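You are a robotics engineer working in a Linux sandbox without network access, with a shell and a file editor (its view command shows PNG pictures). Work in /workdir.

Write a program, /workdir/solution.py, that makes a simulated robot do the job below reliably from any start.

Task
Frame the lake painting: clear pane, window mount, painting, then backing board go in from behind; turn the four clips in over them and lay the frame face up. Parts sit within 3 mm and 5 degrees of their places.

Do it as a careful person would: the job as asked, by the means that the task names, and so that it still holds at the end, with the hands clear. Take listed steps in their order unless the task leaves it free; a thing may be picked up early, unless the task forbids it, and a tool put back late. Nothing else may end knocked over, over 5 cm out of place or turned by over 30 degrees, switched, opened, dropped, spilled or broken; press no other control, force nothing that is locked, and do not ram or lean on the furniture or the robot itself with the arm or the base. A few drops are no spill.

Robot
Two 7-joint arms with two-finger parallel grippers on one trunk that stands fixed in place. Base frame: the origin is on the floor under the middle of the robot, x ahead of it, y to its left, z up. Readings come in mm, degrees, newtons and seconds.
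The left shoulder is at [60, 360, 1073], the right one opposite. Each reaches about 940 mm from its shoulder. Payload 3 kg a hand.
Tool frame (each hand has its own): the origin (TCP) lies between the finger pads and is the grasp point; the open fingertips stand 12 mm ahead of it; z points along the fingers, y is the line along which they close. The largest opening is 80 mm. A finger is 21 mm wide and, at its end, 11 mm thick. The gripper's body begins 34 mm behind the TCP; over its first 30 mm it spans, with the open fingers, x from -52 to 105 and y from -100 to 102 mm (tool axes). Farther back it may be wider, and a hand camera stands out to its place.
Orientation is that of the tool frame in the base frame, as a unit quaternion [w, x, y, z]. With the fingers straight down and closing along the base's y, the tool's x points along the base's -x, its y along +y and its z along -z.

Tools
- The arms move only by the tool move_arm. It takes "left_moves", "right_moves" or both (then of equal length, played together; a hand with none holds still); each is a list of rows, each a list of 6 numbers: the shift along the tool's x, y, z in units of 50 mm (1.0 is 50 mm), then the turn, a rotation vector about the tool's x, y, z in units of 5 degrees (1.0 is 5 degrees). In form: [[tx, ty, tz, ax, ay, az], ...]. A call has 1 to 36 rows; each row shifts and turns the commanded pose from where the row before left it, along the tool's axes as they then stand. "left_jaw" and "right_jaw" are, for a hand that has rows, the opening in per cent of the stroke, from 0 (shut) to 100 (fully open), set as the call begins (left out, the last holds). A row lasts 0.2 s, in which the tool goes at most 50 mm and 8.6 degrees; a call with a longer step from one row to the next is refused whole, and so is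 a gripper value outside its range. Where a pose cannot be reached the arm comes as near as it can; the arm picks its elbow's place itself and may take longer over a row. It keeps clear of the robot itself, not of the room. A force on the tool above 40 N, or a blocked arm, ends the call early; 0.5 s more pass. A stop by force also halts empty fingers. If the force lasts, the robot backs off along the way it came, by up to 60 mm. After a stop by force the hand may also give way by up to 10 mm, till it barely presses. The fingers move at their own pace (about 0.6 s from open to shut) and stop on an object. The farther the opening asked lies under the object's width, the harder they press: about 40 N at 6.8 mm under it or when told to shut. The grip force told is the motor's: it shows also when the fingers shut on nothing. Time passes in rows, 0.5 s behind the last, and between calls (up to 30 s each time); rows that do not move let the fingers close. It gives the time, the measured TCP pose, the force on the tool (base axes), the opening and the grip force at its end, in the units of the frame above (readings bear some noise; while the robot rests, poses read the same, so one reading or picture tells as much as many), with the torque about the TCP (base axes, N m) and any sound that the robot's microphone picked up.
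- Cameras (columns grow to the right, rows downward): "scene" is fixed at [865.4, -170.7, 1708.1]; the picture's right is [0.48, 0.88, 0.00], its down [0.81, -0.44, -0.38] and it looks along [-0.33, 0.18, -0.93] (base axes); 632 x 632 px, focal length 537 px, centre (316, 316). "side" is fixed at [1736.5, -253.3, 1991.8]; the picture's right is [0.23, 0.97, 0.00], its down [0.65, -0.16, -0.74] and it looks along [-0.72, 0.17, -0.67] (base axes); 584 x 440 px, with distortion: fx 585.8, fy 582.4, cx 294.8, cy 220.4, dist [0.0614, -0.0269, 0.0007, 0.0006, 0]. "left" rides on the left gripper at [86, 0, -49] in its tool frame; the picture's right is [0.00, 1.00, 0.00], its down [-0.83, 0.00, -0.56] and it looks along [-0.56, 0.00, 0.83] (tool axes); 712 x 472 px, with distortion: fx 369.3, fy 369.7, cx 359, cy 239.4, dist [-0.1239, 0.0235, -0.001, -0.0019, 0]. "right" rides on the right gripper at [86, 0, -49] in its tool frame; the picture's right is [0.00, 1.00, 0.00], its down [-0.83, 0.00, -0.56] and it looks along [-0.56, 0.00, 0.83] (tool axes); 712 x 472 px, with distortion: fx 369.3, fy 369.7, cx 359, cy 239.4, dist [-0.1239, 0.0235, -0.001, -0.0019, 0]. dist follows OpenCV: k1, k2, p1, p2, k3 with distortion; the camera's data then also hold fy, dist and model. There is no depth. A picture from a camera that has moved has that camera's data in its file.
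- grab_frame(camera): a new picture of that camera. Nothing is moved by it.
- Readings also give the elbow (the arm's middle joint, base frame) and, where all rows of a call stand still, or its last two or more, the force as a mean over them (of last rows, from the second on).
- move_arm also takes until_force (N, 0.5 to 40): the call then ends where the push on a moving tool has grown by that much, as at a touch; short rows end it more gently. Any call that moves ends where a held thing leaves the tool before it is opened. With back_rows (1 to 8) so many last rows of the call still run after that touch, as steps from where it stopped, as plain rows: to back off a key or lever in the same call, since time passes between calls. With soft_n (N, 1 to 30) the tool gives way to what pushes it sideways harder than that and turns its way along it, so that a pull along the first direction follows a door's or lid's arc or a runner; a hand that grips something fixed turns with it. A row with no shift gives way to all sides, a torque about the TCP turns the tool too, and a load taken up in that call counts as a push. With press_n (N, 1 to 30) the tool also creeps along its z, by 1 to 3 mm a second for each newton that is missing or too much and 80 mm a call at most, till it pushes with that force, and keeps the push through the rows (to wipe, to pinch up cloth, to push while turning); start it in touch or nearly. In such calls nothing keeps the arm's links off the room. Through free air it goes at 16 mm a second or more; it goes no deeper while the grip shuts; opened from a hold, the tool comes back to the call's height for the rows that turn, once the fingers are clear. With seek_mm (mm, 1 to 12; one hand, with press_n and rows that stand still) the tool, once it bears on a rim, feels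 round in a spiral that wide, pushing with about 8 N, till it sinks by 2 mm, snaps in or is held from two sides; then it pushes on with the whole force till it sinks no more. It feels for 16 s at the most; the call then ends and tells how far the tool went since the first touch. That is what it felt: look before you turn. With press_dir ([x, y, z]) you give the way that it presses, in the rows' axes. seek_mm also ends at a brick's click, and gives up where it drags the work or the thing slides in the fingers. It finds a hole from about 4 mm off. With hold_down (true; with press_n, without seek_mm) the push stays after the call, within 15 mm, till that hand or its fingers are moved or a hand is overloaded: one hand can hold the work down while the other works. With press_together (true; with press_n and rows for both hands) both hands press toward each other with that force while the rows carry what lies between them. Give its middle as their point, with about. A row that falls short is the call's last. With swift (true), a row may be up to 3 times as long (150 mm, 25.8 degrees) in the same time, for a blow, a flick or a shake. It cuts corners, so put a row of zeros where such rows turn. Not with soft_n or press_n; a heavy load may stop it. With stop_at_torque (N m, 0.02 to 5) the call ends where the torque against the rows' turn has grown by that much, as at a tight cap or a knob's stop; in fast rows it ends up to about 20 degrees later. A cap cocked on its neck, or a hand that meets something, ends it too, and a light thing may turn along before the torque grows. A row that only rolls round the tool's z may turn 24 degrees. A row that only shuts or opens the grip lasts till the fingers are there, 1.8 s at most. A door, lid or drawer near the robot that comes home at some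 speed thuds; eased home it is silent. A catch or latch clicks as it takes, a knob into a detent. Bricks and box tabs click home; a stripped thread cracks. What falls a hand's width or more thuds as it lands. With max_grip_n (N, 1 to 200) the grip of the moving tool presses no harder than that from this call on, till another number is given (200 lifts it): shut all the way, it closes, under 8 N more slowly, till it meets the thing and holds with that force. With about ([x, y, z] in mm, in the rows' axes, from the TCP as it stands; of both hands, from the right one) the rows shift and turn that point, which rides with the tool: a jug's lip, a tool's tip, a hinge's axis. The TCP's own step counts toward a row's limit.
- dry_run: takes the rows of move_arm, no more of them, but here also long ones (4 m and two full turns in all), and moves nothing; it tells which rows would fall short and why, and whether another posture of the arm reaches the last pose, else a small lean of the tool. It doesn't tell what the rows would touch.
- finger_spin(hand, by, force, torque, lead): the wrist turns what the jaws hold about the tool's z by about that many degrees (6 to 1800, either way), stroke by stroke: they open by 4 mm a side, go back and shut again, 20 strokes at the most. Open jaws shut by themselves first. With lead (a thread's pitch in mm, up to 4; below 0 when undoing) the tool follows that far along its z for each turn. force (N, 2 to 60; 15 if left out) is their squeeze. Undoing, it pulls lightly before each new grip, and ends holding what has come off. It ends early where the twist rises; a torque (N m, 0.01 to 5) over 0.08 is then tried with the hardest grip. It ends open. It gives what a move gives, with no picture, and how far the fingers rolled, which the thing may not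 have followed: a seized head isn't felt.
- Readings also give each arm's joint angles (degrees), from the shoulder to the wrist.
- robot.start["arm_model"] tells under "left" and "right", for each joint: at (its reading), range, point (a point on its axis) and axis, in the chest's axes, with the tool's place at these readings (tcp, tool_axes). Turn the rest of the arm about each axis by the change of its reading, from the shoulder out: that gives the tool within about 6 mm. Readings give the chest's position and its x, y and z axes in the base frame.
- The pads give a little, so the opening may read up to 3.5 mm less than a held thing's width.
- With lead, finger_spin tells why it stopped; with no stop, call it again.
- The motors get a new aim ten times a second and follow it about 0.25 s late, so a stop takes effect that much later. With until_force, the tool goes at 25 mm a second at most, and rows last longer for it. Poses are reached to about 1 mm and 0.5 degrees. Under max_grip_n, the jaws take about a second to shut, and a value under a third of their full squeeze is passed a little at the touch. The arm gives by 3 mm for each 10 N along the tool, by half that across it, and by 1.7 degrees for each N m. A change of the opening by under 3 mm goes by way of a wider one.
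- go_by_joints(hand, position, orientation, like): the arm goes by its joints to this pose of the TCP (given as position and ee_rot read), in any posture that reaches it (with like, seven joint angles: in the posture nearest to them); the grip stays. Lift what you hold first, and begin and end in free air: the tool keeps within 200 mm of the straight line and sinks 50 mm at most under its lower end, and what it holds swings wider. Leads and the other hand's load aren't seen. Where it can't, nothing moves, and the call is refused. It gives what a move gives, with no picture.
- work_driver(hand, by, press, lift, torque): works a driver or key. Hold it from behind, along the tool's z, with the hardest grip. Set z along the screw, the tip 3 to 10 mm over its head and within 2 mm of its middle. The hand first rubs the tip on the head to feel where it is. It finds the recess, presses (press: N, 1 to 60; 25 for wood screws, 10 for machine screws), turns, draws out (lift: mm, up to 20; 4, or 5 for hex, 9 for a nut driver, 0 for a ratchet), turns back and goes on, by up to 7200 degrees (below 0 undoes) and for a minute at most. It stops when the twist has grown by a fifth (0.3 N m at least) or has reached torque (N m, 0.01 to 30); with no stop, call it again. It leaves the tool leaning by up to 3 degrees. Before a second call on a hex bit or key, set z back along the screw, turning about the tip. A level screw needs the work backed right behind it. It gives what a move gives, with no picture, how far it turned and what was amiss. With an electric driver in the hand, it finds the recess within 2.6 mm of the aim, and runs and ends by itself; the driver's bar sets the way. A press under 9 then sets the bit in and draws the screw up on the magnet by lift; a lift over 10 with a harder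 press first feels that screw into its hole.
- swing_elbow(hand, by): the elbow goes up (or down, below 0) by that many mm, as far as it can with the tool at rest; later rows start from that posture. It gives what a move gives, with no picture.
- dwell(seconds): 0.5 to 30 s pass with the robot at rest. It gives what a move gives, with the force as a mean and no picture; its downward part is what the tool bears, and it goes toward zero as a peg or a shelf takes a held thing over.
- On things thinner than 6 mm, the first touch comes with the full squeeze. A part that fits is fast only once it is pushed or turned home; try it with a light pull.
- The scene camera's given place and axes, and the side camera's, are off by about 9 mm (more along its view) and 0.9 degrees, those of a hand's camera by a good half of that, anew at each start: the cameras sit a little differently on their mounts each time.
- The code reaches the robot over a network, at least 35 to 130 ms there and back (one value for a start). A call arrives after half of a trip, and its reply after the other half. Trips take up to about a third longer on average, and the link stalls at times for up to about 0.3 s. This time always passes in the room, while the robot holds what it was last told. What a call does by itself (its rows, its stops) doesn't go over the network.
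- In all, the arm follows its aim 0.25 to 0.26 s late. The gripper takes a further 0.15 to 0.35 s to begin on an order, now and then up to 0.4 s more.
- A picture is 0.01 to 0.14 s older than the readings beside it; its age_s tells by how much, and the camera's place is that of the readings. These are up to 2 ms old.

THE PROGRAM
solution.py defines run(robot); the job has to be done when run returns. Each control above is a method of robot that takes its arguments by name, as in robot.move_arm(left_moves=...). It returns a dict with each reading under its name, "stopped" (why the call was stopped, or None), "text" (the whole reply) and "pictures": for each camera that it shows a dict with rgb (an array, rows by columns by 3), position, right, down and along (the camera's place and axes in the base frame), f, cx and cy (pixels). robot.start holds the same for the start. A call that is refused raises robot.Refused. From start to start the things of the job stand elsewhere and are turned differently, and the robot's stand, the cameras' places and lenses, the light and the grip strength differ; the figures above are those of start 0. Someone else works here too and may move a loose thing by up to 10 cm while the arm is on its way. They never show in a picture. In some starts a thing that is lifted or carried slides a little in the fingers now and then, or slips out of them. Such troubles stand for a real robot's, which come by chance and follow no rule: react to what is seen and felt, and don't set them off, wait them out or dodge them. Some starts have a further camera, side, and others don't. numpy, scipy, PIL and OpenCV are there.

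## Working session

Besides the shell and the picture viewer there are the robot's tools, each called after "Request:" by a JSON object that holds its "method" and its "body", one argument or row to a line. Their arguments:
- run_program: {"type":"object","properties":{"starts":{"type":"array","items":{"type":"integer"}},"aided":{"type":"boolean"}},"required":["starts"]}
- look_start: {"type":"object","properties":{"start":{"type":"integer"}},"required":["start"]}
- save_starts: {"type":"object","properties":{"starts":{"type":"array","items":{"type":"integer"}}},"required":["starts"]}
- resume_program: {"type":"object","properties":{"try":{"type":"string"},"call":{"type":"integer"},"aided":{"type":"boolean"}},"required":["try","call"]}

Start 0 reads:
clock: 0.0
left_position: [576.6, 291.0, 1051.4]
left_ee_rot: [0.0, -0.001, 1.0, 0.0]
left_contact_force: [-0.6, 0.9, 0.7]
left_torque: [0.02, 0.0, 0.01]
left_finger_gap: 80.0
left_grasp_force: 0.1
left_joint angles: [4.8, -3.3, 2.8, 125.4, 0.2, 57.8, 7.5]
left_elbow: [126.1, 350.7, 1393.8]
right_position: [487.6, -214.3, 1076.5]
right_ee_rot: [0.0, 0.0, 1.0, 0.0]
right_contact_force: [-0.1, -0.4, 0.5]
right_torque: [-0.01, 0.0, -0.01]
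right_finger_gap: 79.9
right_grasp_force: 0.0
right_joint angles: [9.1, -16.9, 9.1, 135.9, 3.0, 60.8, 16.4]
right_elbow: [46.4, -346.8, 1399.1]
chest position: [0.1, -0.0, 1073.1]
chest axes: [[1.0, 0.0004, 0.0], [-0.0004, 1.0, 0.0], [0.0, 0.0, 1.0]]
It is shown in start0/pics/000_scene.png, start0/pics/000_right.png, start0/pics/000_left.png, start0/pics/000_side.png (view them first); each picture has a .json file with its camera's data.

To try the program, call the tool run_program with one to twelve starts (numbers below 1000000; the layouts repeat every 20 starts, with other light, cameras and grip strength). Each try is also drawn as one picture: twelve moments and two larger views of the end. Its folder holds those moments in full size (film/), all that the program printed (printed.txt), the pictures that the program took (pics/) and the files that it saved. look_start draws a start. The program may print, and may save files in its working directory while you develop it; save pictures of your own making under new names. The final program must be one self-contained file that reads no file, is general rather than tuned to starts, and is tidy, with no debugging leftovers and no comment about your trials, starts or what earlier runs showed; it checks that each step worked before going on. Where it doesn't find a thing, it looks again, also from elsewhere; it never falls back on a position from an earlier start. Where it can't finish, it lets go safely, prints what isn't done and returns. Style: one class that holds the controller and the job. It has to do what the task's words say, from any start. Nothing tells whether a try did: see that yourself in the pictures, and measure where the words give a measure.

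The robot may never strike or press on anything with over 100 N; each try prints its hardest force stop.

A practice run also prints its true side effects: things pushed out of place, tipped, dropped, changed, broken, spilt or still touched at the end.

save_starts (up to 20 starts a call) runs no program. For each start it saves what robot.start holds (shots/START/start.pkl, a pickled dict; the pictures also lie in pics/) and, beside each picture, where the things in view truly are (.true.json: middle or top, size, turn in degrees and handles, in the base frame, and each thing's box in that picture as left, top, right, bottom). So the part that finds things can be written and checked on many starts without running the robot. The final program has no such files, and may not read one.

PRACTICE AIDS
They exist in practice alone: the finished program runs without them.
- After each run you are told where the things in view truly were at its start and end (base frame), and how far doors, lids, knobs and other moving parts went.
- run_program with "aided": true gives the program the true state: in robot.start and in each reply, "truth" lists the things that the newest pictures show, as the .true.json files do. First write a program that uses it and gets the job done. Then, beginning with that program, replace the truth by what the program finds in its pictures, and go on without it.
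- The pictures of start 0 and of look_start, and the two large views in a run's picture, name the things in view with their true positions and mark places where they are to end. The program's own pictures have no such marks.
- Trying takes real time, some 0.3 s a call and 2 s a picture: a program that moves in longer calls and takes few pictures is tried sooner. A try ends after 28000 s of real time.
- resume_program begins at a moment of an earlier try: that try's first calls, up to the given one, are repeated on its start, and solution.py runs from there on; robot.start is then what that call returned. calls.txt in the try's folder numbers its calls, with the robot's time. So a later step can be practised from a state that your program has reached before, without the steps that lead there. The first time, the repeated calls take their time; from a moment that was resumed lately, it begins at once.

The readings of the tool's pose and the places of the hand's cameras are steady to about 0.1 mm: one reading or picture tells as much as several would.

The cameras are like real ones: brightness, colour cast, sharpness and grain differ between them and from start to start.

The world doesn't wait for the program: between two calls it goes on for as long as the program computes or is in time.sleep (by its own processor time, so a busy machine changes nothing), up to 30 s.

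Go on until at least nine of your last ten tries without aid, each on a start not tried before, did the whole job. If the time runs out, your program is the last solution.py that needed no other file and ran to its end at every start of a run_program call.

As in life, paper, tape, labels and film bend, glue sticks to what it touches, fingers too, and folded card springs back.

```bash
cd /workdir; ls -laR . | head -60; for f in start0/pics/*.json; do echo $f; cat $f; echo; done; nproc; free -g; python3 -V
```

```text
.:
total 16
drwxr-xr-x  4 agent agent 4096 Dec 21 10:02 .
drwxr-xr-x 22 root  root  4096 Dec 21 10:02 ..
drwxr-xr-x  2 agent agent 4096 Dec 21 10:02 pics
drwxr-xr-x  3 agent agent 4096 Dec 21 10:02 start0

./pics:
total 8
drwxr-xr-x 2 agent agent 4096 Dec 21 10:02 .
drwxr-xr-x 4 agent agent 4096 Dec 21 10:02 ..

./start0:
total 12
drwxr-xr-x 3 agent agent 4096 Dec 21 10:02 .
drwxr-xr-x 4 agent agent 4096 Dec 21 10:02 ..
drwxr-xr-x 2 agent agent 4096 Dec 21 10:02 pics

./start0/pics:
total 1856
drwxr-xr-x 2 agent agent   4096 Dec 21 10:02 .
drwxr-xr-x 3 agent agent   4096 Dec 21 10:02 ..
-rw-r--r-- 1 agent agent    272 Jan  1  1970 000_left.json
-rw-r--r-- 1 agent agent 463015 Jan  1  1970 000_left.png
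-rw-r--r-- 1 agent agent    272 Jan  1  1970 000_right.json
-rw-r--r-- 1 agent agent 451173 Jan  1  1970 000_right.png
-rw-r--r-- 1 agent agent    194 Jan  1  1970 000_scene.json
-rw-r--r-- 1 agent agent 588230 Jan  1  1970 000_scene.png
-rw-r--r-- 1 agent agent    275 Jan  1  1970 000_side.json
-rw-r--r-- 1 agent agent 362767 Jan  1  1970 000_side.png
start0/pics/000_left.json
{"position": [490.8, 290.5, 1099.9], "right": [-0.0001, 1.0, -0.0007], "down": [0.8271, 0.0005, 0.562], "along": [0.562, -0.0006, -0.8271], "f": 369.3, "cx": 359.0, "cy": 239.4, "fy": 369.7, "dist": [-0.1239, 0.0235, -0.001, -0.0019, 0], "model": "radial", "age_s": 0.032}
start0/pics/000_right.json
{"position": [401.5, -214.3, 1125.5], "right": [0.0002, 1.0, -0.0007], "down": [0.8271, 0.0002, 0.562], "along": [0.562, -0.0007, -0.8271], "f": 369.3, "cx": 359.0, "cy": 239.4, "fy": 369.7, "dist": [-0.1239, 0.0235, -0.001, -0.0019, 0], "model": "radial", "age_s": 0.048}
start0/pics/000_scene.json
{"position": [865.4, -170.7, 1708.1], "right": [0.478, 0.8784, 0.0], "down": [0.8127, -0.4423, -0.3793], "along": [-0.3331, 0.1813, -0.9253], "f": 536.9, "cx": 316.0, "cy": 316.0, "age_s": 0.02}
start0/pics/000_side.json
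{"position": [1736.5, -253.3, 1991.8], "right": [0.2328, 0.9725, 0.0], "down": [0.6522, -0.1562, -0.7418], "along": [-0.7214, 0.1727, -0.6707], "f": 585.8, "cx": 294.8, "cy": 220.4, "fy": 582.4, "dist": [0.0614, -0.0269, 0.0007, 0.0006, 0], "model": "radial", "age_s": 0.046}
2
               total        used        free      shared  buff/cache   available
Mem:               3           0           3           0           0           3
Swap:              0           0           0
Python 3.13.15
```

View /workdir/start0/pics/000_scene.png

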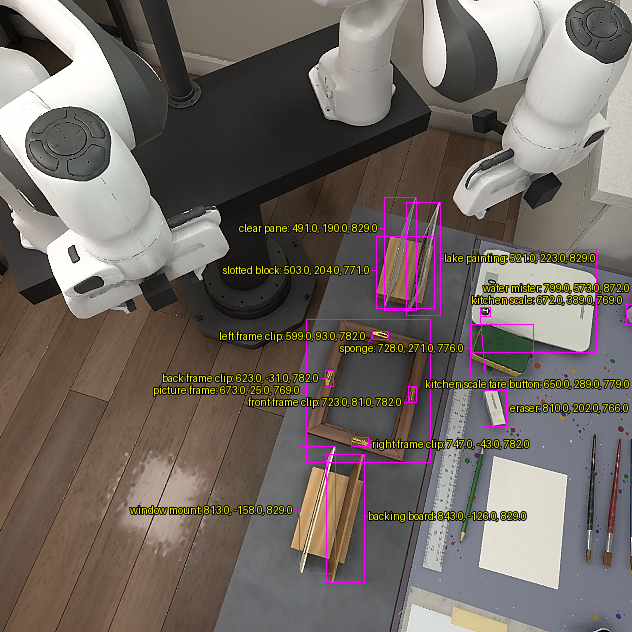

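View /workdir/start0/pics/000_right.png

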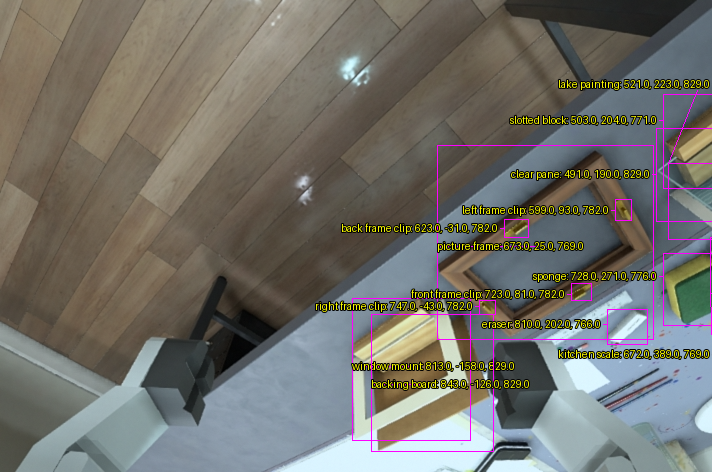

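View /workdir/start0/pics/000_left.png

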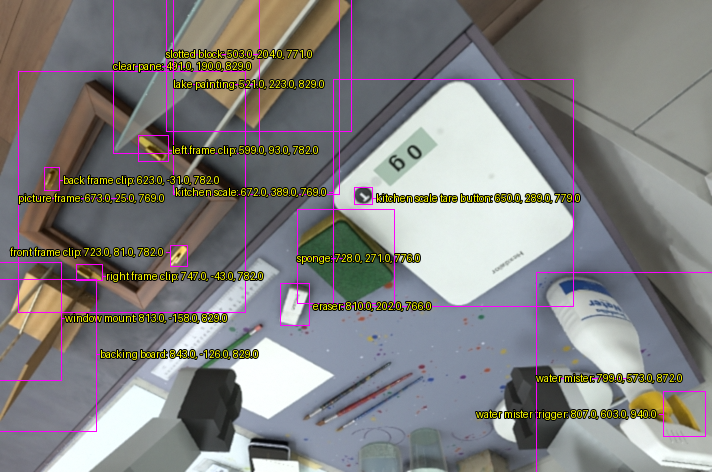

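View /workdir/start0/pics/000_side.png

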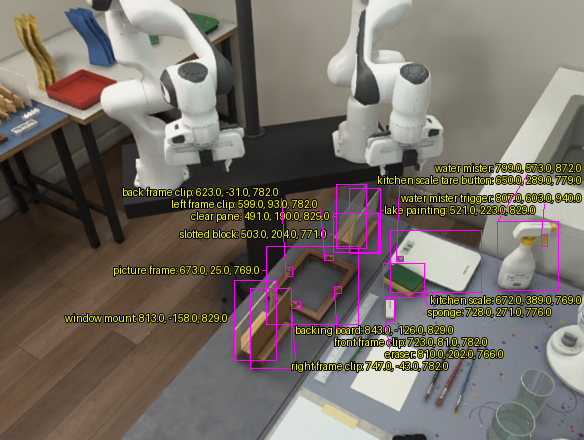

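Request:
{"method": "save_starts", "body": {
  "starts": [0,1,2,3,4,5,6,7,8,9,10,11,12,13,14,15,16,17,18,19]
}}

```text
shots/0: start.pkl, pics/000_scene.true.json, pics/000_right.true.json, pics/000_left.true.json, pics/000_side.true.json
shots/1: start.pkl, 
shots/2: start.pkl, 
shots/3: start.pkl, pics/000_scene.true.json, pics/000_right.true.json, pics/000_left.true.json, pics/000_side.true.json
shots/4: start.pkl, pics/000_scene.true.json, pics/000_right.true.json, pics/000_left.true.json, pics/000_side.true.json
shots/5: start.pkl, pics/000_scene.true.json, pics/000_right.true.json, pics/000_left.true.json, pics/000_side.true.json
shots/6: start.pkl, pics/000_scene.true.json, pics/000_right.true.json, pics/000_left.true.json, pics/000_side.true.json
shots/7: start.pkl, 
shots/8: start.pkl, 
shots/9: start.pkl, pics/000_scene.true.json, pics/000_right.true.json, pics/000_left.true.json, pics/000_side.true.json
shots/10: start.pkl, pics/000_scene.true.json, pics/000_right.true.json, pics/000_left.true.json, pics/000_side.true.json
shots/11: start.pkl, pics/000_scene.true.json, pics/000_right.true.json, pics/000_left.true.json, pics/000_side.true.json
shots/12: start.pkl, 
shots/13: start.pkl, 
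shots/14: start.pkl, 
shots/15: start.pkl, pics/000_scene.true.json, pics/000_right.true.json, pics/000_left.true.json, pics/000_side.true.json
shots/16: start.pkl, 
shots/17: start.pkl, 
shots/18: start.pkl, pics/000_scene.true.json, pics/000_right.true.json, pics/000_left.true.json, pics/000_side.true.json
shots/19: start.pkl, 
```

```bash
cd /workdir; ls shots/0 shots/0/pics shots/1 shots/1/pics; cat shots/0/pics/000_scene.true.json; python3 -c "
import pickle
s=pickle.load(open('shots/0/start.pkl','rb'))
for k,v in s.items():
    if k=='pictures':
        for c,p in v.items(): print(c,{a:(b if a!='rgb' else b.shape) for a,b in p.items()})
    else: print(k,v)
"
```

```text
shots/0:
pics
start.pkl

shots/0/pics:
000_left.json
000_left.png
000_left.true.json
000_right.json
000_right.png
000_right.true.json
000_scene.json
000_scene.png
000_scene.true.json
000_side.json
000_side.png
000_side.true.json

shots/1:
pics
start.pkl

shots/1/pics:
000_left.json
000_left.png
000_right.json
000_right.png
000_scene.json
000_scene.png
000_side.json
000_side.png
{"time_s": 0.0, "things": [{"name": "picture frame", "centre": [673.0, 25.0, 769.0], "size": [222.0, 171.0, 18.0], "yaw": -45.0, "tilt": 180, "foot_top_z": [760.0, 778.0], "box": [306, 319, 430, 462]}, {"name": "clear pane", "centre": [491.0, 190.0, 829.0], "size": [178.0, 127.0, 2.0], "yaw": -43.0, "tilt": 86, "foot_top_z": [766.0, 893.0], "box": [384, 197, 416, 310]}, {"name": "window mount", "centre": [813.0, -158.0, 829.0], "size": [178.0, 127.0, 2.0], "yaw": -44.0, "tilt": 86, "foot_top_z": [766.0, 893.0], "box": [299, 446, 335, 573]}, {"name": "lake painting", "centre": [521.0, 223.0, 829.0], "size": [178.0, 127.0, 2.0], "yaw": -43.0, "tilt": 86, "foot_top_z": [766.0, 893.0], "box": [406, 202, 440, 315]}, {"name": "backing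 board", "centre": [843.0, -126.0, 829.0], "size": [178.0, 127.0, 3.0], "yaw": -44.0, "tilt": 87, "foot_top_z": [766.0, 893.0], "box": [326, 454, 364, 582]}, {"name": "kitchen scale tare button", "centre": [650.0, 289.0, 779.0], "handles": [[650.0, 289.0, 781.0]], "moves": "slides", "axis": [0.0, 0.0, -1.0], "now": -0.0, "shut_open": [0.0, 2.0], "box": [480, 307, 490, 316]}, {"name": "slotted block", "centre": [503.0, 204.0, 771.0], "size": [130.0, 88.0, 22.0], "yaw": -43.0, "tilt": 0, "foot_top_z": [760.0, 782.0], "box": [376, 236, 434, 308]}, {"name": "kitchen scale", "centre": [672.0, 389.0, 769.0], "size": [170.0, 220.0, 18.0], "yaw": -45.0, "tilt": 0, "foot_top_z": [760.0, 778.0], "box": [471, 249, 596, 352]}, {"name": "sponge", "centre": [728.0, 271.0, 776.0], "corners": [[745.0, 322.0, 763.0], [674.0, 268.0, 763.0], [710.0, 221.0, 763.0], [781.0, 274.0, 777.0]], "top_z": 792.0, "box": [470, 324, 533, 377]}, {"name": "left frame clip", "centre": [599.0, 93.0, 782.0], "moves": "turns", "axis": [0.0, 0.0, 1.0], "pivot": [602.0, 96.0, 778.0], "now": 0.0, "shut_open": [0.0, 90.0], "box": [372, 331, 388, 339]}, {"name": "front frame clip", "centre": [723.0, 81.0, 782.0], "moves": "turns", "axis": [0.0, 0.0, 1.0], "pivot": [726.0, 78.0, 778.0], "now": 0.0, "shut_open": [0.0, 90.0], "box": [408, 386, 416, 402]}, {"name": "back frame clip", "centre": [623.0, -31.0, 782.0], "moves": "turns", "axis": [0.0, 0.0, 1.0], "pivot": [620.0, -28.0, 778.0], "now": 0.0, "shut_open": [0.0, 90.0], "box": [325, 370, 333, 386]}, {"name": "eraser", "centre": [810.0, 202.0, 766.0], "size": [62.0, 22.0, 12.0], "yaw": -20.0, "tilt": 0, "foot_top_z": [760.0, 772.0], "box": [483, 390, 506, 426]}, {"name": "water mister trigger", "centre": [807.0, 603.0, 940.0], "handles": [[808.0, 609.0, 935.0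]], "moves": "turns", "axis": [-0.97, 0.26, 0.0], "pivot": [806.0, 599.0, 963.0], "now": -0.0, "shut_open": [0.0, 20.0]}, {"name": "water mister", "centre": [799.0, 573.0, 872.0], "size": [99.0, 52.0, 225.0], "yaw": -105.0, "tilt": 0, "foot_top_z": [760.0, 985.0], "box": [626, 304, 632, 324]}, {"name": "right frame clip", "centre": [747.0, -43.0, 782.0], "moves": "turns", "axis": [0.0, 0.0, 1.0], "pivot": [744.0, -46.0, 778.0], "now": 0.0, "shut_open": [0.0, 90.0], "box": [351, 437, 368, 446]}]}stopped None
text clock: 0.0
left_position: [576.6, 291.0, 1051.4]
left_ee_rot: [0.0, -0.001, 1.0, 0.0]
left_contact_force: [-0.6, 0.9, 0.7]
left_torque: [0.02, 0.0, 0.01]
left_finger_gap: 80.0
left_grasp_force: 0.1
left_joint angles: [4.8, -3.3, 2.8, 125.4, 0.2, 57.8, 7.5]
left_elbow: [126.1, 350.7, 1393.8]
right_position: [487.6, -214.3, 1076.5]
right_ee_rot: [0.0, 0.0, 1.0, 0.0]
right_contact_force: [-0.1, -0.4, 0.5]
right_torque: [-0.01, 0.0, -0.01]
right_finger_gap: 79.9
right_grasp_force: 0.0
right_joint angles: [9.1, -16.9, 9.1, 135.9, 3.0, 60.8, 16.4]
right_elbow: [46.4, -346.8, 1399.1]
chest position: [0.1, -0.0, 1073.1]
chest axes: [[1.0, 0.0004, 0.0], [-0.0004, 1.0, 0.0], [0.0, 0.0, 1.0]]
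clock 0.0
left_position [576.6, 291.0, 1051.4]
left_ee_rot [0.0, -0.001, 1.0, 0.0]
left_contact_force [-0.6, 0.9, 0.7]
left_torque [0.02, 0.0, 0.01]
left_finger_gap 80.0
left_grasp_force 0.1
left_joint angles [4.8, -3.3, 2.8, 125.4, 0.2, 57.8, 7.5]
left_elbow [126.1, 350.7, 1393.8]
right_position [487.6, -214.3, 1076.5]
right_ee_rot [0.0, 0.0, 1.0, 0.0]
right_contact_force [-0.1, -0.4, 0.5]
right_torque [-0.01, 0.0, -0.01]
right_finger_gap 79.9
right_grasp_force 0.0
right_joint angles [9.1, -16.9, 9.1, 135.9, 3.0, 60.8, 16.4]
right_elbow [46.4, -346.8, 1399.1]
chest position [0.1, -0.0, 1073.1]
chest axes [[1.0, 0.0004, 0.0], [-0.0004, 1.0, 0.0], [0.0, 0.0, 1.0]]
scene {'position': array([ 865.4, -170.7, 1708.1]), 'right': array([0.478 , 0.8784, 0.    ]), 'down': array([ 0.8127, -0.4423, -0.3793]), 'along': array([-0.3331,  0.1813, -0.9253]), 'f': 536.9, 'cx': 316.0, 'cy': 316.0, 'age_s': 0.02, 'rgb': (632, 632, 3)}
right {'position': array([ 401.5, -214.3, 1125.5]), 'right': array([ 2.e-04,  1.e+00, -7.e-04]), 'down': array([8.271e-01, 2.000e-04, 5.620e-01]), 'along': array([ 5.620e-01, -7.000e-04, -8.271e-01]), 'f': 369.3, 'cx': 359.0, 'cy': 239.4, 'fy': 369.7, 'dist': array([-0.1239,  0.0235, -0.001 , -0.0019,  0.    ]), 'model': 'radial', 'age_s': 0.048, 'rgb': (472, 712, 3)}
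left {'position': array([ 490.8,  290.5, 1099.9]), 'right': array([-1.e-04,  1.e+00, -7.e-04]), 'down': array([8.271e-01, 5.000e-04, 5.620e-01]), 'along': array([ 5.620e-01, -6.000e-04, -8.271e-01]), 'f': 369.3, 'cx': 359.0, 'cy': 239.4, 'fy': 369.7, 'dist': array([-0.1239,  0.0235, -0.001 , -0.0019,  0.    ]), 'model': 'radial', 'age_s': 0.032, 'rgb': (472, 712, 3)}
side {'position': array([1736.5, -253.3, 1991.8]), 'right': array([0.2328, 0.9725, 0.    ]), 'down': array([ 0.6522, -0.1562, -0.7418]), 'along': array([-0.7214,  0.1727, -0.6707]), 'f': 585.8, 'cx': 294.8, 'cy': 220.4, 'fy': 582.4, 'dist': array([ 0.0614, -0.0269,  0.0007,  0.0006,  0.    ]), 'model': 'radial', 'age_s': 0.046, 'rgb': (440, 584, 3)}
arm_model {'left': {'at': [4.84, -3.27, 2.76, 125.44, 0.18, 57.83, 7.52], 'range': [[-164.0, 164.0], [-99.0, 99.0], [-164.0, 164.0], [6.0, 174.0], [-164.0, 164.0], [-33.0, 179.0], [-209.0, 119.0]], 'point': [[60.0, 360.0, 0.0], [60.0, 360.0, 0.0], [42.0, 361.5, 315.5], [123.7, 350.6, 320.2], [489.4, 302.3, 185.5], [489.4, 302.3, 185.5], [576.7, 290.8, 78.5]], 'axis': [[0.0, 0.0, -1.0], [0.0843, 0.9964, 0.0], [0.0569, -0.0048, -0.9984], [0.1321, 0.9912, 0.0027], [-0.8392, 0.1103, 0.5325], [0.1304, 0.9915, 0.0], [0.0001, 0.0, 1.0]], 'slides': [False, False, False, False, False, False, False], 'tcp': [576.7, 290.8, -21.5], 'tool_axes': [[-1.0, -0.0005, 0.0001], [-0.0005, 1.0, 0.0], [-0.0001, 0.0, -1.0]]}, 'right': {'at': [9.12, -16.88, 9.12, 135.94, 3.02, 60.78, 16.36], 'range': [[-164.0, 164.0], [-99.0, 99.0], [-164.0, 164.0], [6.0, 174.0], [-164.0, 164.0], [-33.0, 179.0], [-209.0, 119.0]], 'point': [[60.0, -360.0, 0.0], [60.0, -360.0, 0.0], [-30.6, -374.5, 302.4], [44.3, -349.3, 326.0], [403.2, -239.3, 210.4], [403.2, -239.3, 210.4], [487.6, -214.4, 103.4]], 'axis':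 [[0.0, 0.0, 1.0], [-0.1585, 0.9874, 0.0], [-0.2867, -0.046, 0.9569], [-0.3063, 0.9508, -0.046], [0.8373, 0.2461, -0.4883], [-0.282, 0.9594, 0.0], [-0.0001, -0.0001, -1.0]], 'slides': [False, False, False, False, False, False, False], 'tcp': [487.6, -214.5, 3.4], 'tool_axes': [[-1.0, -0.0004, 0.0001], [-0.0004, 1.0, -0.0001], [-0.0001, -0.0001, -1.0]]}}
```

```bash
cd /workdir; mkdir -p tmp; python3 -c "
import pickle, json, os, numpy as np, cv2
ims=[]
for i in range(20):
    s=pickle.load(open(f'shots/{i}/start.pkl','rb'))
    print(i, list(s['pictures']), s['left_position'], s['right_position'], s['chest position'], s['pictures']['scene']['position'], s['pictures']['scene']['f'], s['pictures']['scene']['rgb'].shape,s['pictures']['left']['rgb'].shape, s['pictures']['left']['f'])
    im=s['pictures']['scene']['rgb'][...,::-1].copy()
    im=cv2.resize(im,(632,632))
    cv2.putText(im,str(i),(10,40),0,1.2,(0,0,255),2)
    ims.append(im)
    f=f'shots/{i}/pics/000_scene.true.json'
    if os.path.exists(f):
        t=json.load(open(f))['things']
        for x in t:
            if any(k in x['name'] for k in ['frame','pane','mount','paint','back','slot']): print('    ',x['name'],x['centre'],x.get('size'),x.get('yaw'),x.get('tilt'),x.get('pivot'),x.get('now'),x.get('foot_top_z'))
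for k in range(0,20,6):
    g=ims[k:k+6]
    while len(g)<6: g.append(np.zeros_like(ims[0]))
    cv2.imwrite(f'tmp/sheet{k//6}.png',np.vstack([np.hstack(g[:3]),np.hstack(g[3:])]))
"
```

```text
0 ['scene', 'right', 'left', 'side'] [576.6, 291.0, 1051.4] [487.6, -214.3, 1076.5] [0.1, -0.0, 1073.1] [ 865.4 -170.7 1708.1] 536.9 (632, 632, 3) (472, 712, 3) 369.3
     picture frame [673.0, 25.0, 769.0] [222.0, 171.0, 18.0] -45.0 180 None None [760.0, 778.0]
     clear pane [491.0, 190.0, 829.0] [178.0, 127.0, 2.0] -43.0 86 None None [766.0, 893.0]
     window mount [813.0, -158.0, 829.0] [178.0, 127.0, 2.0] -44.0 86 None None [766.0, 893.0]
     lake painting [521.0, 223.0, 829.0] [178.0, 127.0, 2.0] -43.0 86 None None [766.0, 893.0]
     backing board [843.0, -126.0, 829.0] [178.0, 127.0, 3.0] -44.0 87 None None [766.0, 893.0]
     slotted block [503.0, 204.0, 771.0] [130.0, 88.0, 22.0] -43.0 0 None None [760.0, 782.0]
     left frame clip [599.0, 93.0, 782.0] None None None [602.0, 96.0, 778.0] 0.0 None
     front frame clip [723.0, 81.0, 782.0] None None None [726.0, 78.0, 778.0] 0.0 None
     back frame clip [623.0, -31.0, 782.0] None None None [620.0, -28.0, 778.0] 0.0 None
     right frame clip [747.0, -43.0, 782.0] None None None [744.0, -46.0, 778.0] 0.0 None
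1 ['scene', 'right', 'left', 'side'] [453.0, 731.8, 1031.9] [458.9, -725.6, 1017.6] [-0.2, -0.1, 1073.1] [ 547.8 -140.8 2130.3] 868.2 (632, 632, 3) (472, 712, 3) 369.3
2 ['scene', 'right', 'left', 'side'] [598.1, 240.5, 1035.6] [500.8, -260.4, 1075.8] [0.1, 0.2, 1072.9] [ 321.7  147.4 1766.6] 568.9 (632, 632, 3) (472, 712, 3) 369.3
3 ['scene', 'right', 'left', 'side'] [632.2, 187.7, 1038.1] [533.5, -317.8, 1090.6] [-0.1, -0.0, 1072.8] [ 325.2  -10.7 1775.9] 573.4 (632, 632, 3) (472, 712, 3) 369.3
     picture frame [577.0, -64.0, 769.0] [222.0, 171.0, 18.0] -39.0 180 None None [760.0, 778.0]
     clear pane [416.0, 91.0, 829.0] [178.0, 127.0, 2.0] -40.0 86 None None [766.0, 893.0]
     window mount [739.0, -246.0, 829.0] [178.0, 127.0, 2.0] -42.0 86 None None [766.0, 893.0]
     lake painting [444.0, 125.0, 829.0] [178.0, 127.0, 2.0] -40.0 86 None None [766.0, 893.0]
     backing board [768.0, -213.0, 829.0] [178.0, 127.0, 3.0] -42.0 87 None None [766.0, 893.0]
     front frame clip [621.0, -3.0, 782.0] None None None [624.0, -6.0, 778.0] 0.0 None
     slotted block [428.0, 105.0, 771.0] [130.0, 88.0, 22.0] -40.0 0 None None [760.0, 782.0]
     left frame clip [496.0, -4.0, 782.0] None None None [499.0, -1.0, 778.0] 0.0 None
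     back frame clip [533.0, -125.0, 782.0] None None None [530.0, -122.0, 778.0] 0.0 None
4 ['scene', 'right', 'left', 'side'] [536.1, 252.3, 1042.4] [477.3, -704.5, 1039.3] [-0.2, 0.1, 1073.1] [ 661.9 -413.5 1891.3] 818.2 (632, 632, 3) (472, 712, 3) 369.3
     picture frame [711.0, 41.0, 769.0] [222.0, 171.0, 18.0] -47.0 180 None None [760.0, 778.0]
     clear pane [523.0, 223.0, 829.0] [178.0, 127.0, 2.0] -43.0 86 None None [766.0, 893.0]
     window mount [835.0, -166.0, 829.0] [178.0, 127.0, 2.0] -56.0 86 None None [766.0, 893.0]
     lake painting [553.0, 255.0, 829.0] [178.0, 127.0, 2.0] -43.0 86 None None [766.0, 893.0]
     backing board [871.0, -142.0, 829.0] [178.0, 127.0, 3.0] -56.0 87 None None [766.0, 893.0]
     slotted block [535.0, 236.0, 771.0] [130.0, 88.0, 22.0] -43.0 0 None None [760.0, 782.0]
     left frame clip [639.0, 111.0, 782.0] None None None [642.0, 114.0, 778.0] 0.0 None
     front frame clip [763.0, 95.0, 782.0] None None None [766.0, 92.0, 778.0] 0.0 None
     back frame clip [659.0, -14.0, 782.0] None None None [657.0, -11.0, 778.0] 0.0 None
5 ['scene', 'right', 'left', 'side'] [489.8, 179.7, 1082.2] [607.2, -269.2, 1035.8] [-0.1, 0.1, 1072.9] [ 615.  -161.  1808.2] 538.6 (632, 632, 3) (472, 712, 3) 369.3
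     picture frame [583.0, 28.0, 769.0] [222.0, 171.0, 18.0] -49.0 180 None None [760.0, 778.0]
     clear pane [311.0, 179.0, 829.0] [178.0, 127.0, 2.0] -79.0 86 None None [766.0, 893.0]
     window mount [697.0, -203.0, 829.0] [178.0, 127.0, 2.0] -47.0 86 None None [766.0, 893.0]
     lake painting [354.0, 187.0, 829.0] [178.0, 127.0, 2.0] -79.0 86 None None [766.0, 893.0]
     backing board [729.0, -173.0, 829.0] [178.0, 127.0, 3.0] -47.0 87 None None [766.0, 893.0]
     slotted block [710.0, -190.0, 771.0] [130.0, 88.0, 22.0] -47.0 0 None None [760.0, 782.0]
     left frame clip [514.0, 101.0, 782.0] None None None [517.0, 104.0, 778.0] 0.0 None
     right frame clip [652.0, -45.0, 782.0] None None None [649.0, -48.0, 778.0] 0.0 None
     front frame clip [637.0, 80.0, 782.0] None None None [639.0, 77.0, 778.0] 0.0 None
     slotted block [329.0, 182.0, 771.0] [130.0, 88.0, 22.0] -79.0 0 None None [760.0, 782.0]
     back frame clip [529.0, -24.0, 782.0] None None None [526.0, -21.0, 778.0] 0.0 None
6 ['scene', 'right', 'left', 'side'] [620.5, 183.5, 1072.2] [443.0, -742.3, 1032.4] [-0.0, 0.2, 1073.0] [ 307.9 -209.4 1953.5] 650.7 (632, 632, 3) (472, 712, 3) 369.3
     picture frame [568.0, -27.0, 769.0] [222.0, 171.0, 18.0] -41.0 180 None None [760.0, 778.0]
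     clear pane [436.0, 178.0, 829.0] [178.0, 127.0, 2.0] -78.0 86 None None [766.0, 893.0]
     window mount [764.0, -238.0, 829.0] [178.0, 127.0, 2.0] -23.0 86 None None [766.0, 893.0]
     lake painting [479.0, 187.0, 829.0] [178.0, 127.0, 2.0] -78.0 86 None None [766.0, 893.0]
     backing board [781.0, -198.0, 829.0] [178.0, 127.0, 3.0] -23.0 87 None None [766.0, 893.0]
     front frame clip [614.0, 33.0, 782.0] None None None [617.0, 30.0, 778.0] 0.0 None
     slotted block [454.0, 182.0, 771.0] [130.0, 88.0, 22.0] -78.0 0 None None [760.0, 782.0]
     left frame clip [489.0, 36.0, 782.0] None None None [492.0, 39.0, 778.0] 0.0 None
     right frame clip [647.0, -89.0, 782.0] None None None [644.0, -92.0, 778.0] 0.0 None
     back frame clip [522.0, -86.0, 782.0] None None None [519.0, -83.0, 778.0] 0.0 None
7 ['scene', 'right', 'left', 'side'] [554.6, 203.2, 1063.3] [644.2, -248.2, 1103.9] [-0.2, -0.1, 1072.8] [ 160.4   42.8 1737.5] 675.9 (632, 632, 3) (472, 712, 3) 369.3
8 ['scene', 'right', 'left', 'side'] [504.2, 226.8, 1063.1] [506.5, -262.9, 1017.7] [-0.1, -0.0, 1072.9] [ 484.5 -154.4 1824.8] 680.2 (632, 632, 3) (472, 712, 3) 369.3
9 ['scene', 'right', 'left', 'side'] [556.6, 114.2, 1011.9] [521.1, -332.1, 1069.7] [-0.0, -0.0, 1072.9] [ 310.1 -225.7 1778.7] 513.2 (632, 632, 3) (472, 712, 3) 369.3
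     picture frame [609.0, -67.0, 769.0] [222.0, 171.0, 18.0] -48.0 180 None None [760.0, 778.0]
     clear pane [459.0, 89.0, 829.0] [178.0, 127.0, 2.0] -14.0 86 None None [766.0, 893.0]
     window mount [796.0, -322.0, 829.0] [178.0, 127.0, 2.0] -41.0 86 None None [766.0, 893.0]
     lake painting [469.0, 132.0, 829.0] [178.0, 127.0, 2.0] -14.0 86 None None [766.0, 893.0]
     backing board [825.0, -289.0, 829.0] [178.0, 127.0, 3.0] -41.0 87 None None [766.0, 893.0]
     left frame clip [539.0, 4.0, 782.0] None None None [542.0, 7.0, 778.0] 0.0 None
     slotted block [463.0, 107.0, 771.0] [130.0, 88.0, 22.0] -14.0 0 None None [760.0, 782.0]
     front frame clip [662.0, -14.0, 782.0] None None None [665.0, -17.0, 778.0] 0.0 None
     back frame clip [557.0, -121.0, 782.0] None None None [554.0, -118.0, 778.0] 0.0 None
     right frame clip [680.0, -139.0, 782.0] None None None [677.0, -142.0, 778.0] 0.0 None
     slotted block [808.0, -308.0, 771.0] [130.0, 88.0, 22.0] -41.0 0 None None [760.0, 782.0]
10 ['scene', 'right', 'left', 'side'] [621.6, 268.3, 1061.3] [516.9, -826.7, 1017.1] [-0.0, -0.0, 1072.9] [ 386.3  -95.1 1983.3] 749.1 (632, 632, 3) (472, 712, 3) 369.3
     picture frame [682.0, -8.0, 769.0] [222.0, 171.0, 18.0] -47.0 180 None None [760.0, 778.0]
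     clear pane [532.0, 173.0, 829.0] [178.0, 127.0, 2.0] -52.0 86 None None [766.0, 893.0]
     window mount [803.0, -289.0, 829.0] [178.0, 127.0, 2.0] -43.0 86 None None [766.0, 893.0]
     lake painting [566.0, 201.0, 829.0] [178.0, 127.0, 2.0] -52.0 86 None None [766.0, 893.0]
     backing board [833.0, -257.0, 829.0] [178.0, 127.0, 3.0] -43.0 87 None None [766.0, 893.0]
     slotted block [546.0, 185.0, 771.0] [130.0, 88.0, 22.0] -52.0 0 None None [760.0, 782.0]
     left frame clip [610.0, 62.0, 782.0] None None None [613.0, 65.0, 778.0] 0.0 None
     front frame clip [734.0, 46.0, 782.0] None None None [736.0, 43.0, 778.0] 0.0 None
     back frame clip [630.0, -63.0, 782.0] None None None [627.0, -60.0, 778.0] 0.0 None
11 ['scene', 'right', 'left', 'side'] [618.7, 278.4, 1088.1] [577.0, -258.8, 1048.5] [0.1, 0.0, 1073.1] [ 504.4   91.1 1826.5] 540.5 (632, 632, 3) (472, 712, 3) 369.3
     picture frame [514.0, -45.0, 769.0] [222.0, 171.0, 18.0] -38.0 180 None None [760.0, 778.0]
     clear pane [382.0, 168.0, 829.0] [178.0, 127.0, 2.0] -48.0 86 None None [766.0, 893.0]
     window mount [692.0, -247.0, 829.0] [178.0, 127.0, 2.0] -59.0 86 None None [766.0, 893.0]
     lake painting [415.0, 197.0, 829.0] [178.0, 127.0, 2.0] -48.0 86 None None [766.0, 893.0]
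     backing board [730.0, -224.0, 829.0] [178.0, 127.0, 3.0] -59.0 87 None None [766.0, 893.0]
     slotted block [708.0, -237.0, 771.0] [130.0, 88.0, 22.0] -59.0 0 None None [760.0, 782.0]
     right frame clip [596.0, -104.0, 782.0] None None None [593.0, -108.0, 778.0] 0.0 None
     back frame clip [471.0, -107.0, 782.0] None None None [468.0, -104.0, 778.0] 0.0 None
     front frame clip [558.0, 16.0, 782.0] None None None [561.0, 14.0, 778.0] 0.0 None
     slotted block [396.0, 180.0, 771.0] [130.0, 88.0, 22.0] -48.0 0 None None [760.0, 782.0]
12 ['scene', 'right', 'left', 'side'] [609.6, 283.8, 1098.1] [600.0, -239.2, 1059.8] [0.0, 0.1, 1073.0] [ 634.3 -197.  1779.3] 719.8 (632, 632, 3) (472, 712, 3) 369.3
13 ['scene', 'right', 'left', 'side'] [553.2, 164.5, 1081.8] [533.4, -295.4, 1023.3] [0.1, -0.0, 1073.0] [ 414.6  -22.6 1802.1] 552.5 (632, 632, 3) (472, 712, 3) 369.3
14 ['scene', 'right', 'left', 'side'] [550.8, 303.4, 1009.8] [481.4, -699.2, 1026.6] [0.2, -0.1, 1072.9] [ 399.3 -358.2 1932.2] 708.7 (632, 632, 3) (472, 712, 3) 369.3
15 ['scene', 'right', 'left', 'side'] [607.4, 193.1, 1102.0] [505.8, -254.5, 1034.6] [-0.0, 0.0, 1072.9] [ 345.8  -60.2 1779.8] 600.0 (632, 632, 3) (472, 712, 3) 369.3
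     picture frame [591.0, -26.0, 769.0] [222.0, 171.0, 18.0] -52.0 180 None None [760.0, 778.0]
     clear pane [426.0, 170.0, 829.0] [178.0, 127.0, 2.0] -46.0 86 None None [766.0, 893.0]
     window mount [761.0, -190.0, 829.0] [178.0, 127.0, 2.0] -75.0 86 None None [766.0, 893.0]
     lake painting [458.0, 201.0, 829.0] [178.0, 127.0, 2.0] -46.0 86 None None [766.0, 893.0]
     backing board [803.0, -178.0, 829.0] [178.0, 127.0, 3.0] -75.0 87 None None [766.0, 893.0]
     back frame clip [535.0, -76.0, 782.0] None None None [533.0, -73.0, 778.0] 0.0 None
     right frame clip [657.0, -102.0, 782.0] None None None [654.0, -105.0, 778.0] 0.0 None
     left frame clip [526.0, 50.0, 782.0] None None None [529.0, 53.0, 778.0] 0.0 None
     front frame clip [647.0, 24.0, 782.0] None None None [650.0, 21.0, 778.0] 0.0 None
     slotted block [440.0, 183.0, 771.0] [130.0, 88.0, 22.0] -46.0 0 None None [760.0, 782.0]
     slotted block [779.0, -185.0, 771.0] [130.0, 88.0, 22.0] -75.0 0 None None [760.0, 782.0]
16 ['scene', 'right', 'left', 'side'] [553.1, 342.0, 1055.6] [643.7, -200.9, 1022.0] [-0.2, -0.1, 1073.0] [ 231.2   11.6 1749.3] 697.2 (632, 632, 3) (472, 712, 3) 369.3
17 ['scene', 'right', 'left', 'side'] [489.3, 201.4, 1009.0] [543.4, -161.9, 1078.0] [-0.1, -0.2, 1072.8] [ 403.4  -84.8 1779.2] 529.3 (632, 632, 3) (472, 712, 3) 369.3
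18 ['scene', 'right', 'left', 'side'] [624.2, 217.8, 1051.0] [454.8, -295.0, 1079.2] [-0.2, -0.0, 1073.2] [ 802.4 -261.1 1747. ] 521.7 (632, 632, 3) (472, 712, 3) 369.3
     picture frame [604.0, -106.0, 769.0] [222.0, 171.0, 18.0] -43.0 180 None None [760.0, 778.0]
     clear pane [424.0, 143.0, 829.0] [178.0, 127.0, 2.0] -38.0 86 None None [766.0, 893.0]
     window mount [731.0, -295.0, 829.0] [178.0, 127.0, 2.0] -55.0 86 None None [766.0, 893.0]
     lake painting [451.0, 178.0, 829.0] [178.0, 127.0, 2.0] -38.0 86 None None [766.0, 893.0]
     backing board [767.0, -269.0, 829.0] [178.0, 127.0, 3.0] -55.0 87 None None [766.0, 893.0]
     back frame clip [556.0, -163.0, 782.0] None None None [553.0, -160.0, 778.0] 0.0 None
     slotted block [436.0, 158.0, 771.0] [130.0, 88.0, 22.0] -38.0 0 None None [760.0, 782.0]
     front frame clip [653.0, -48.0, 782.0] None None None [656.0, -51.0, 778.0] 0.0 None
     left frame clip [528.0, -40.0, 782.0] None None None [531.0, -37.0, 778.0] 0.0 None
     right frame clip [680.0, -172.0, 782.0] None None None [677.0, -175.0, 778.0] 0.0 None
19 ['scene', 'right', 'left', 'side'] [551.7, 190.5, 1059.1] [484.2, -314.2, 1089.1] [-0.2, 0.1, 1073.0] [ 234.6    7.9 1762.2] 536.3 (632, 632, 3) (472, 712, 3) 369.3
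```

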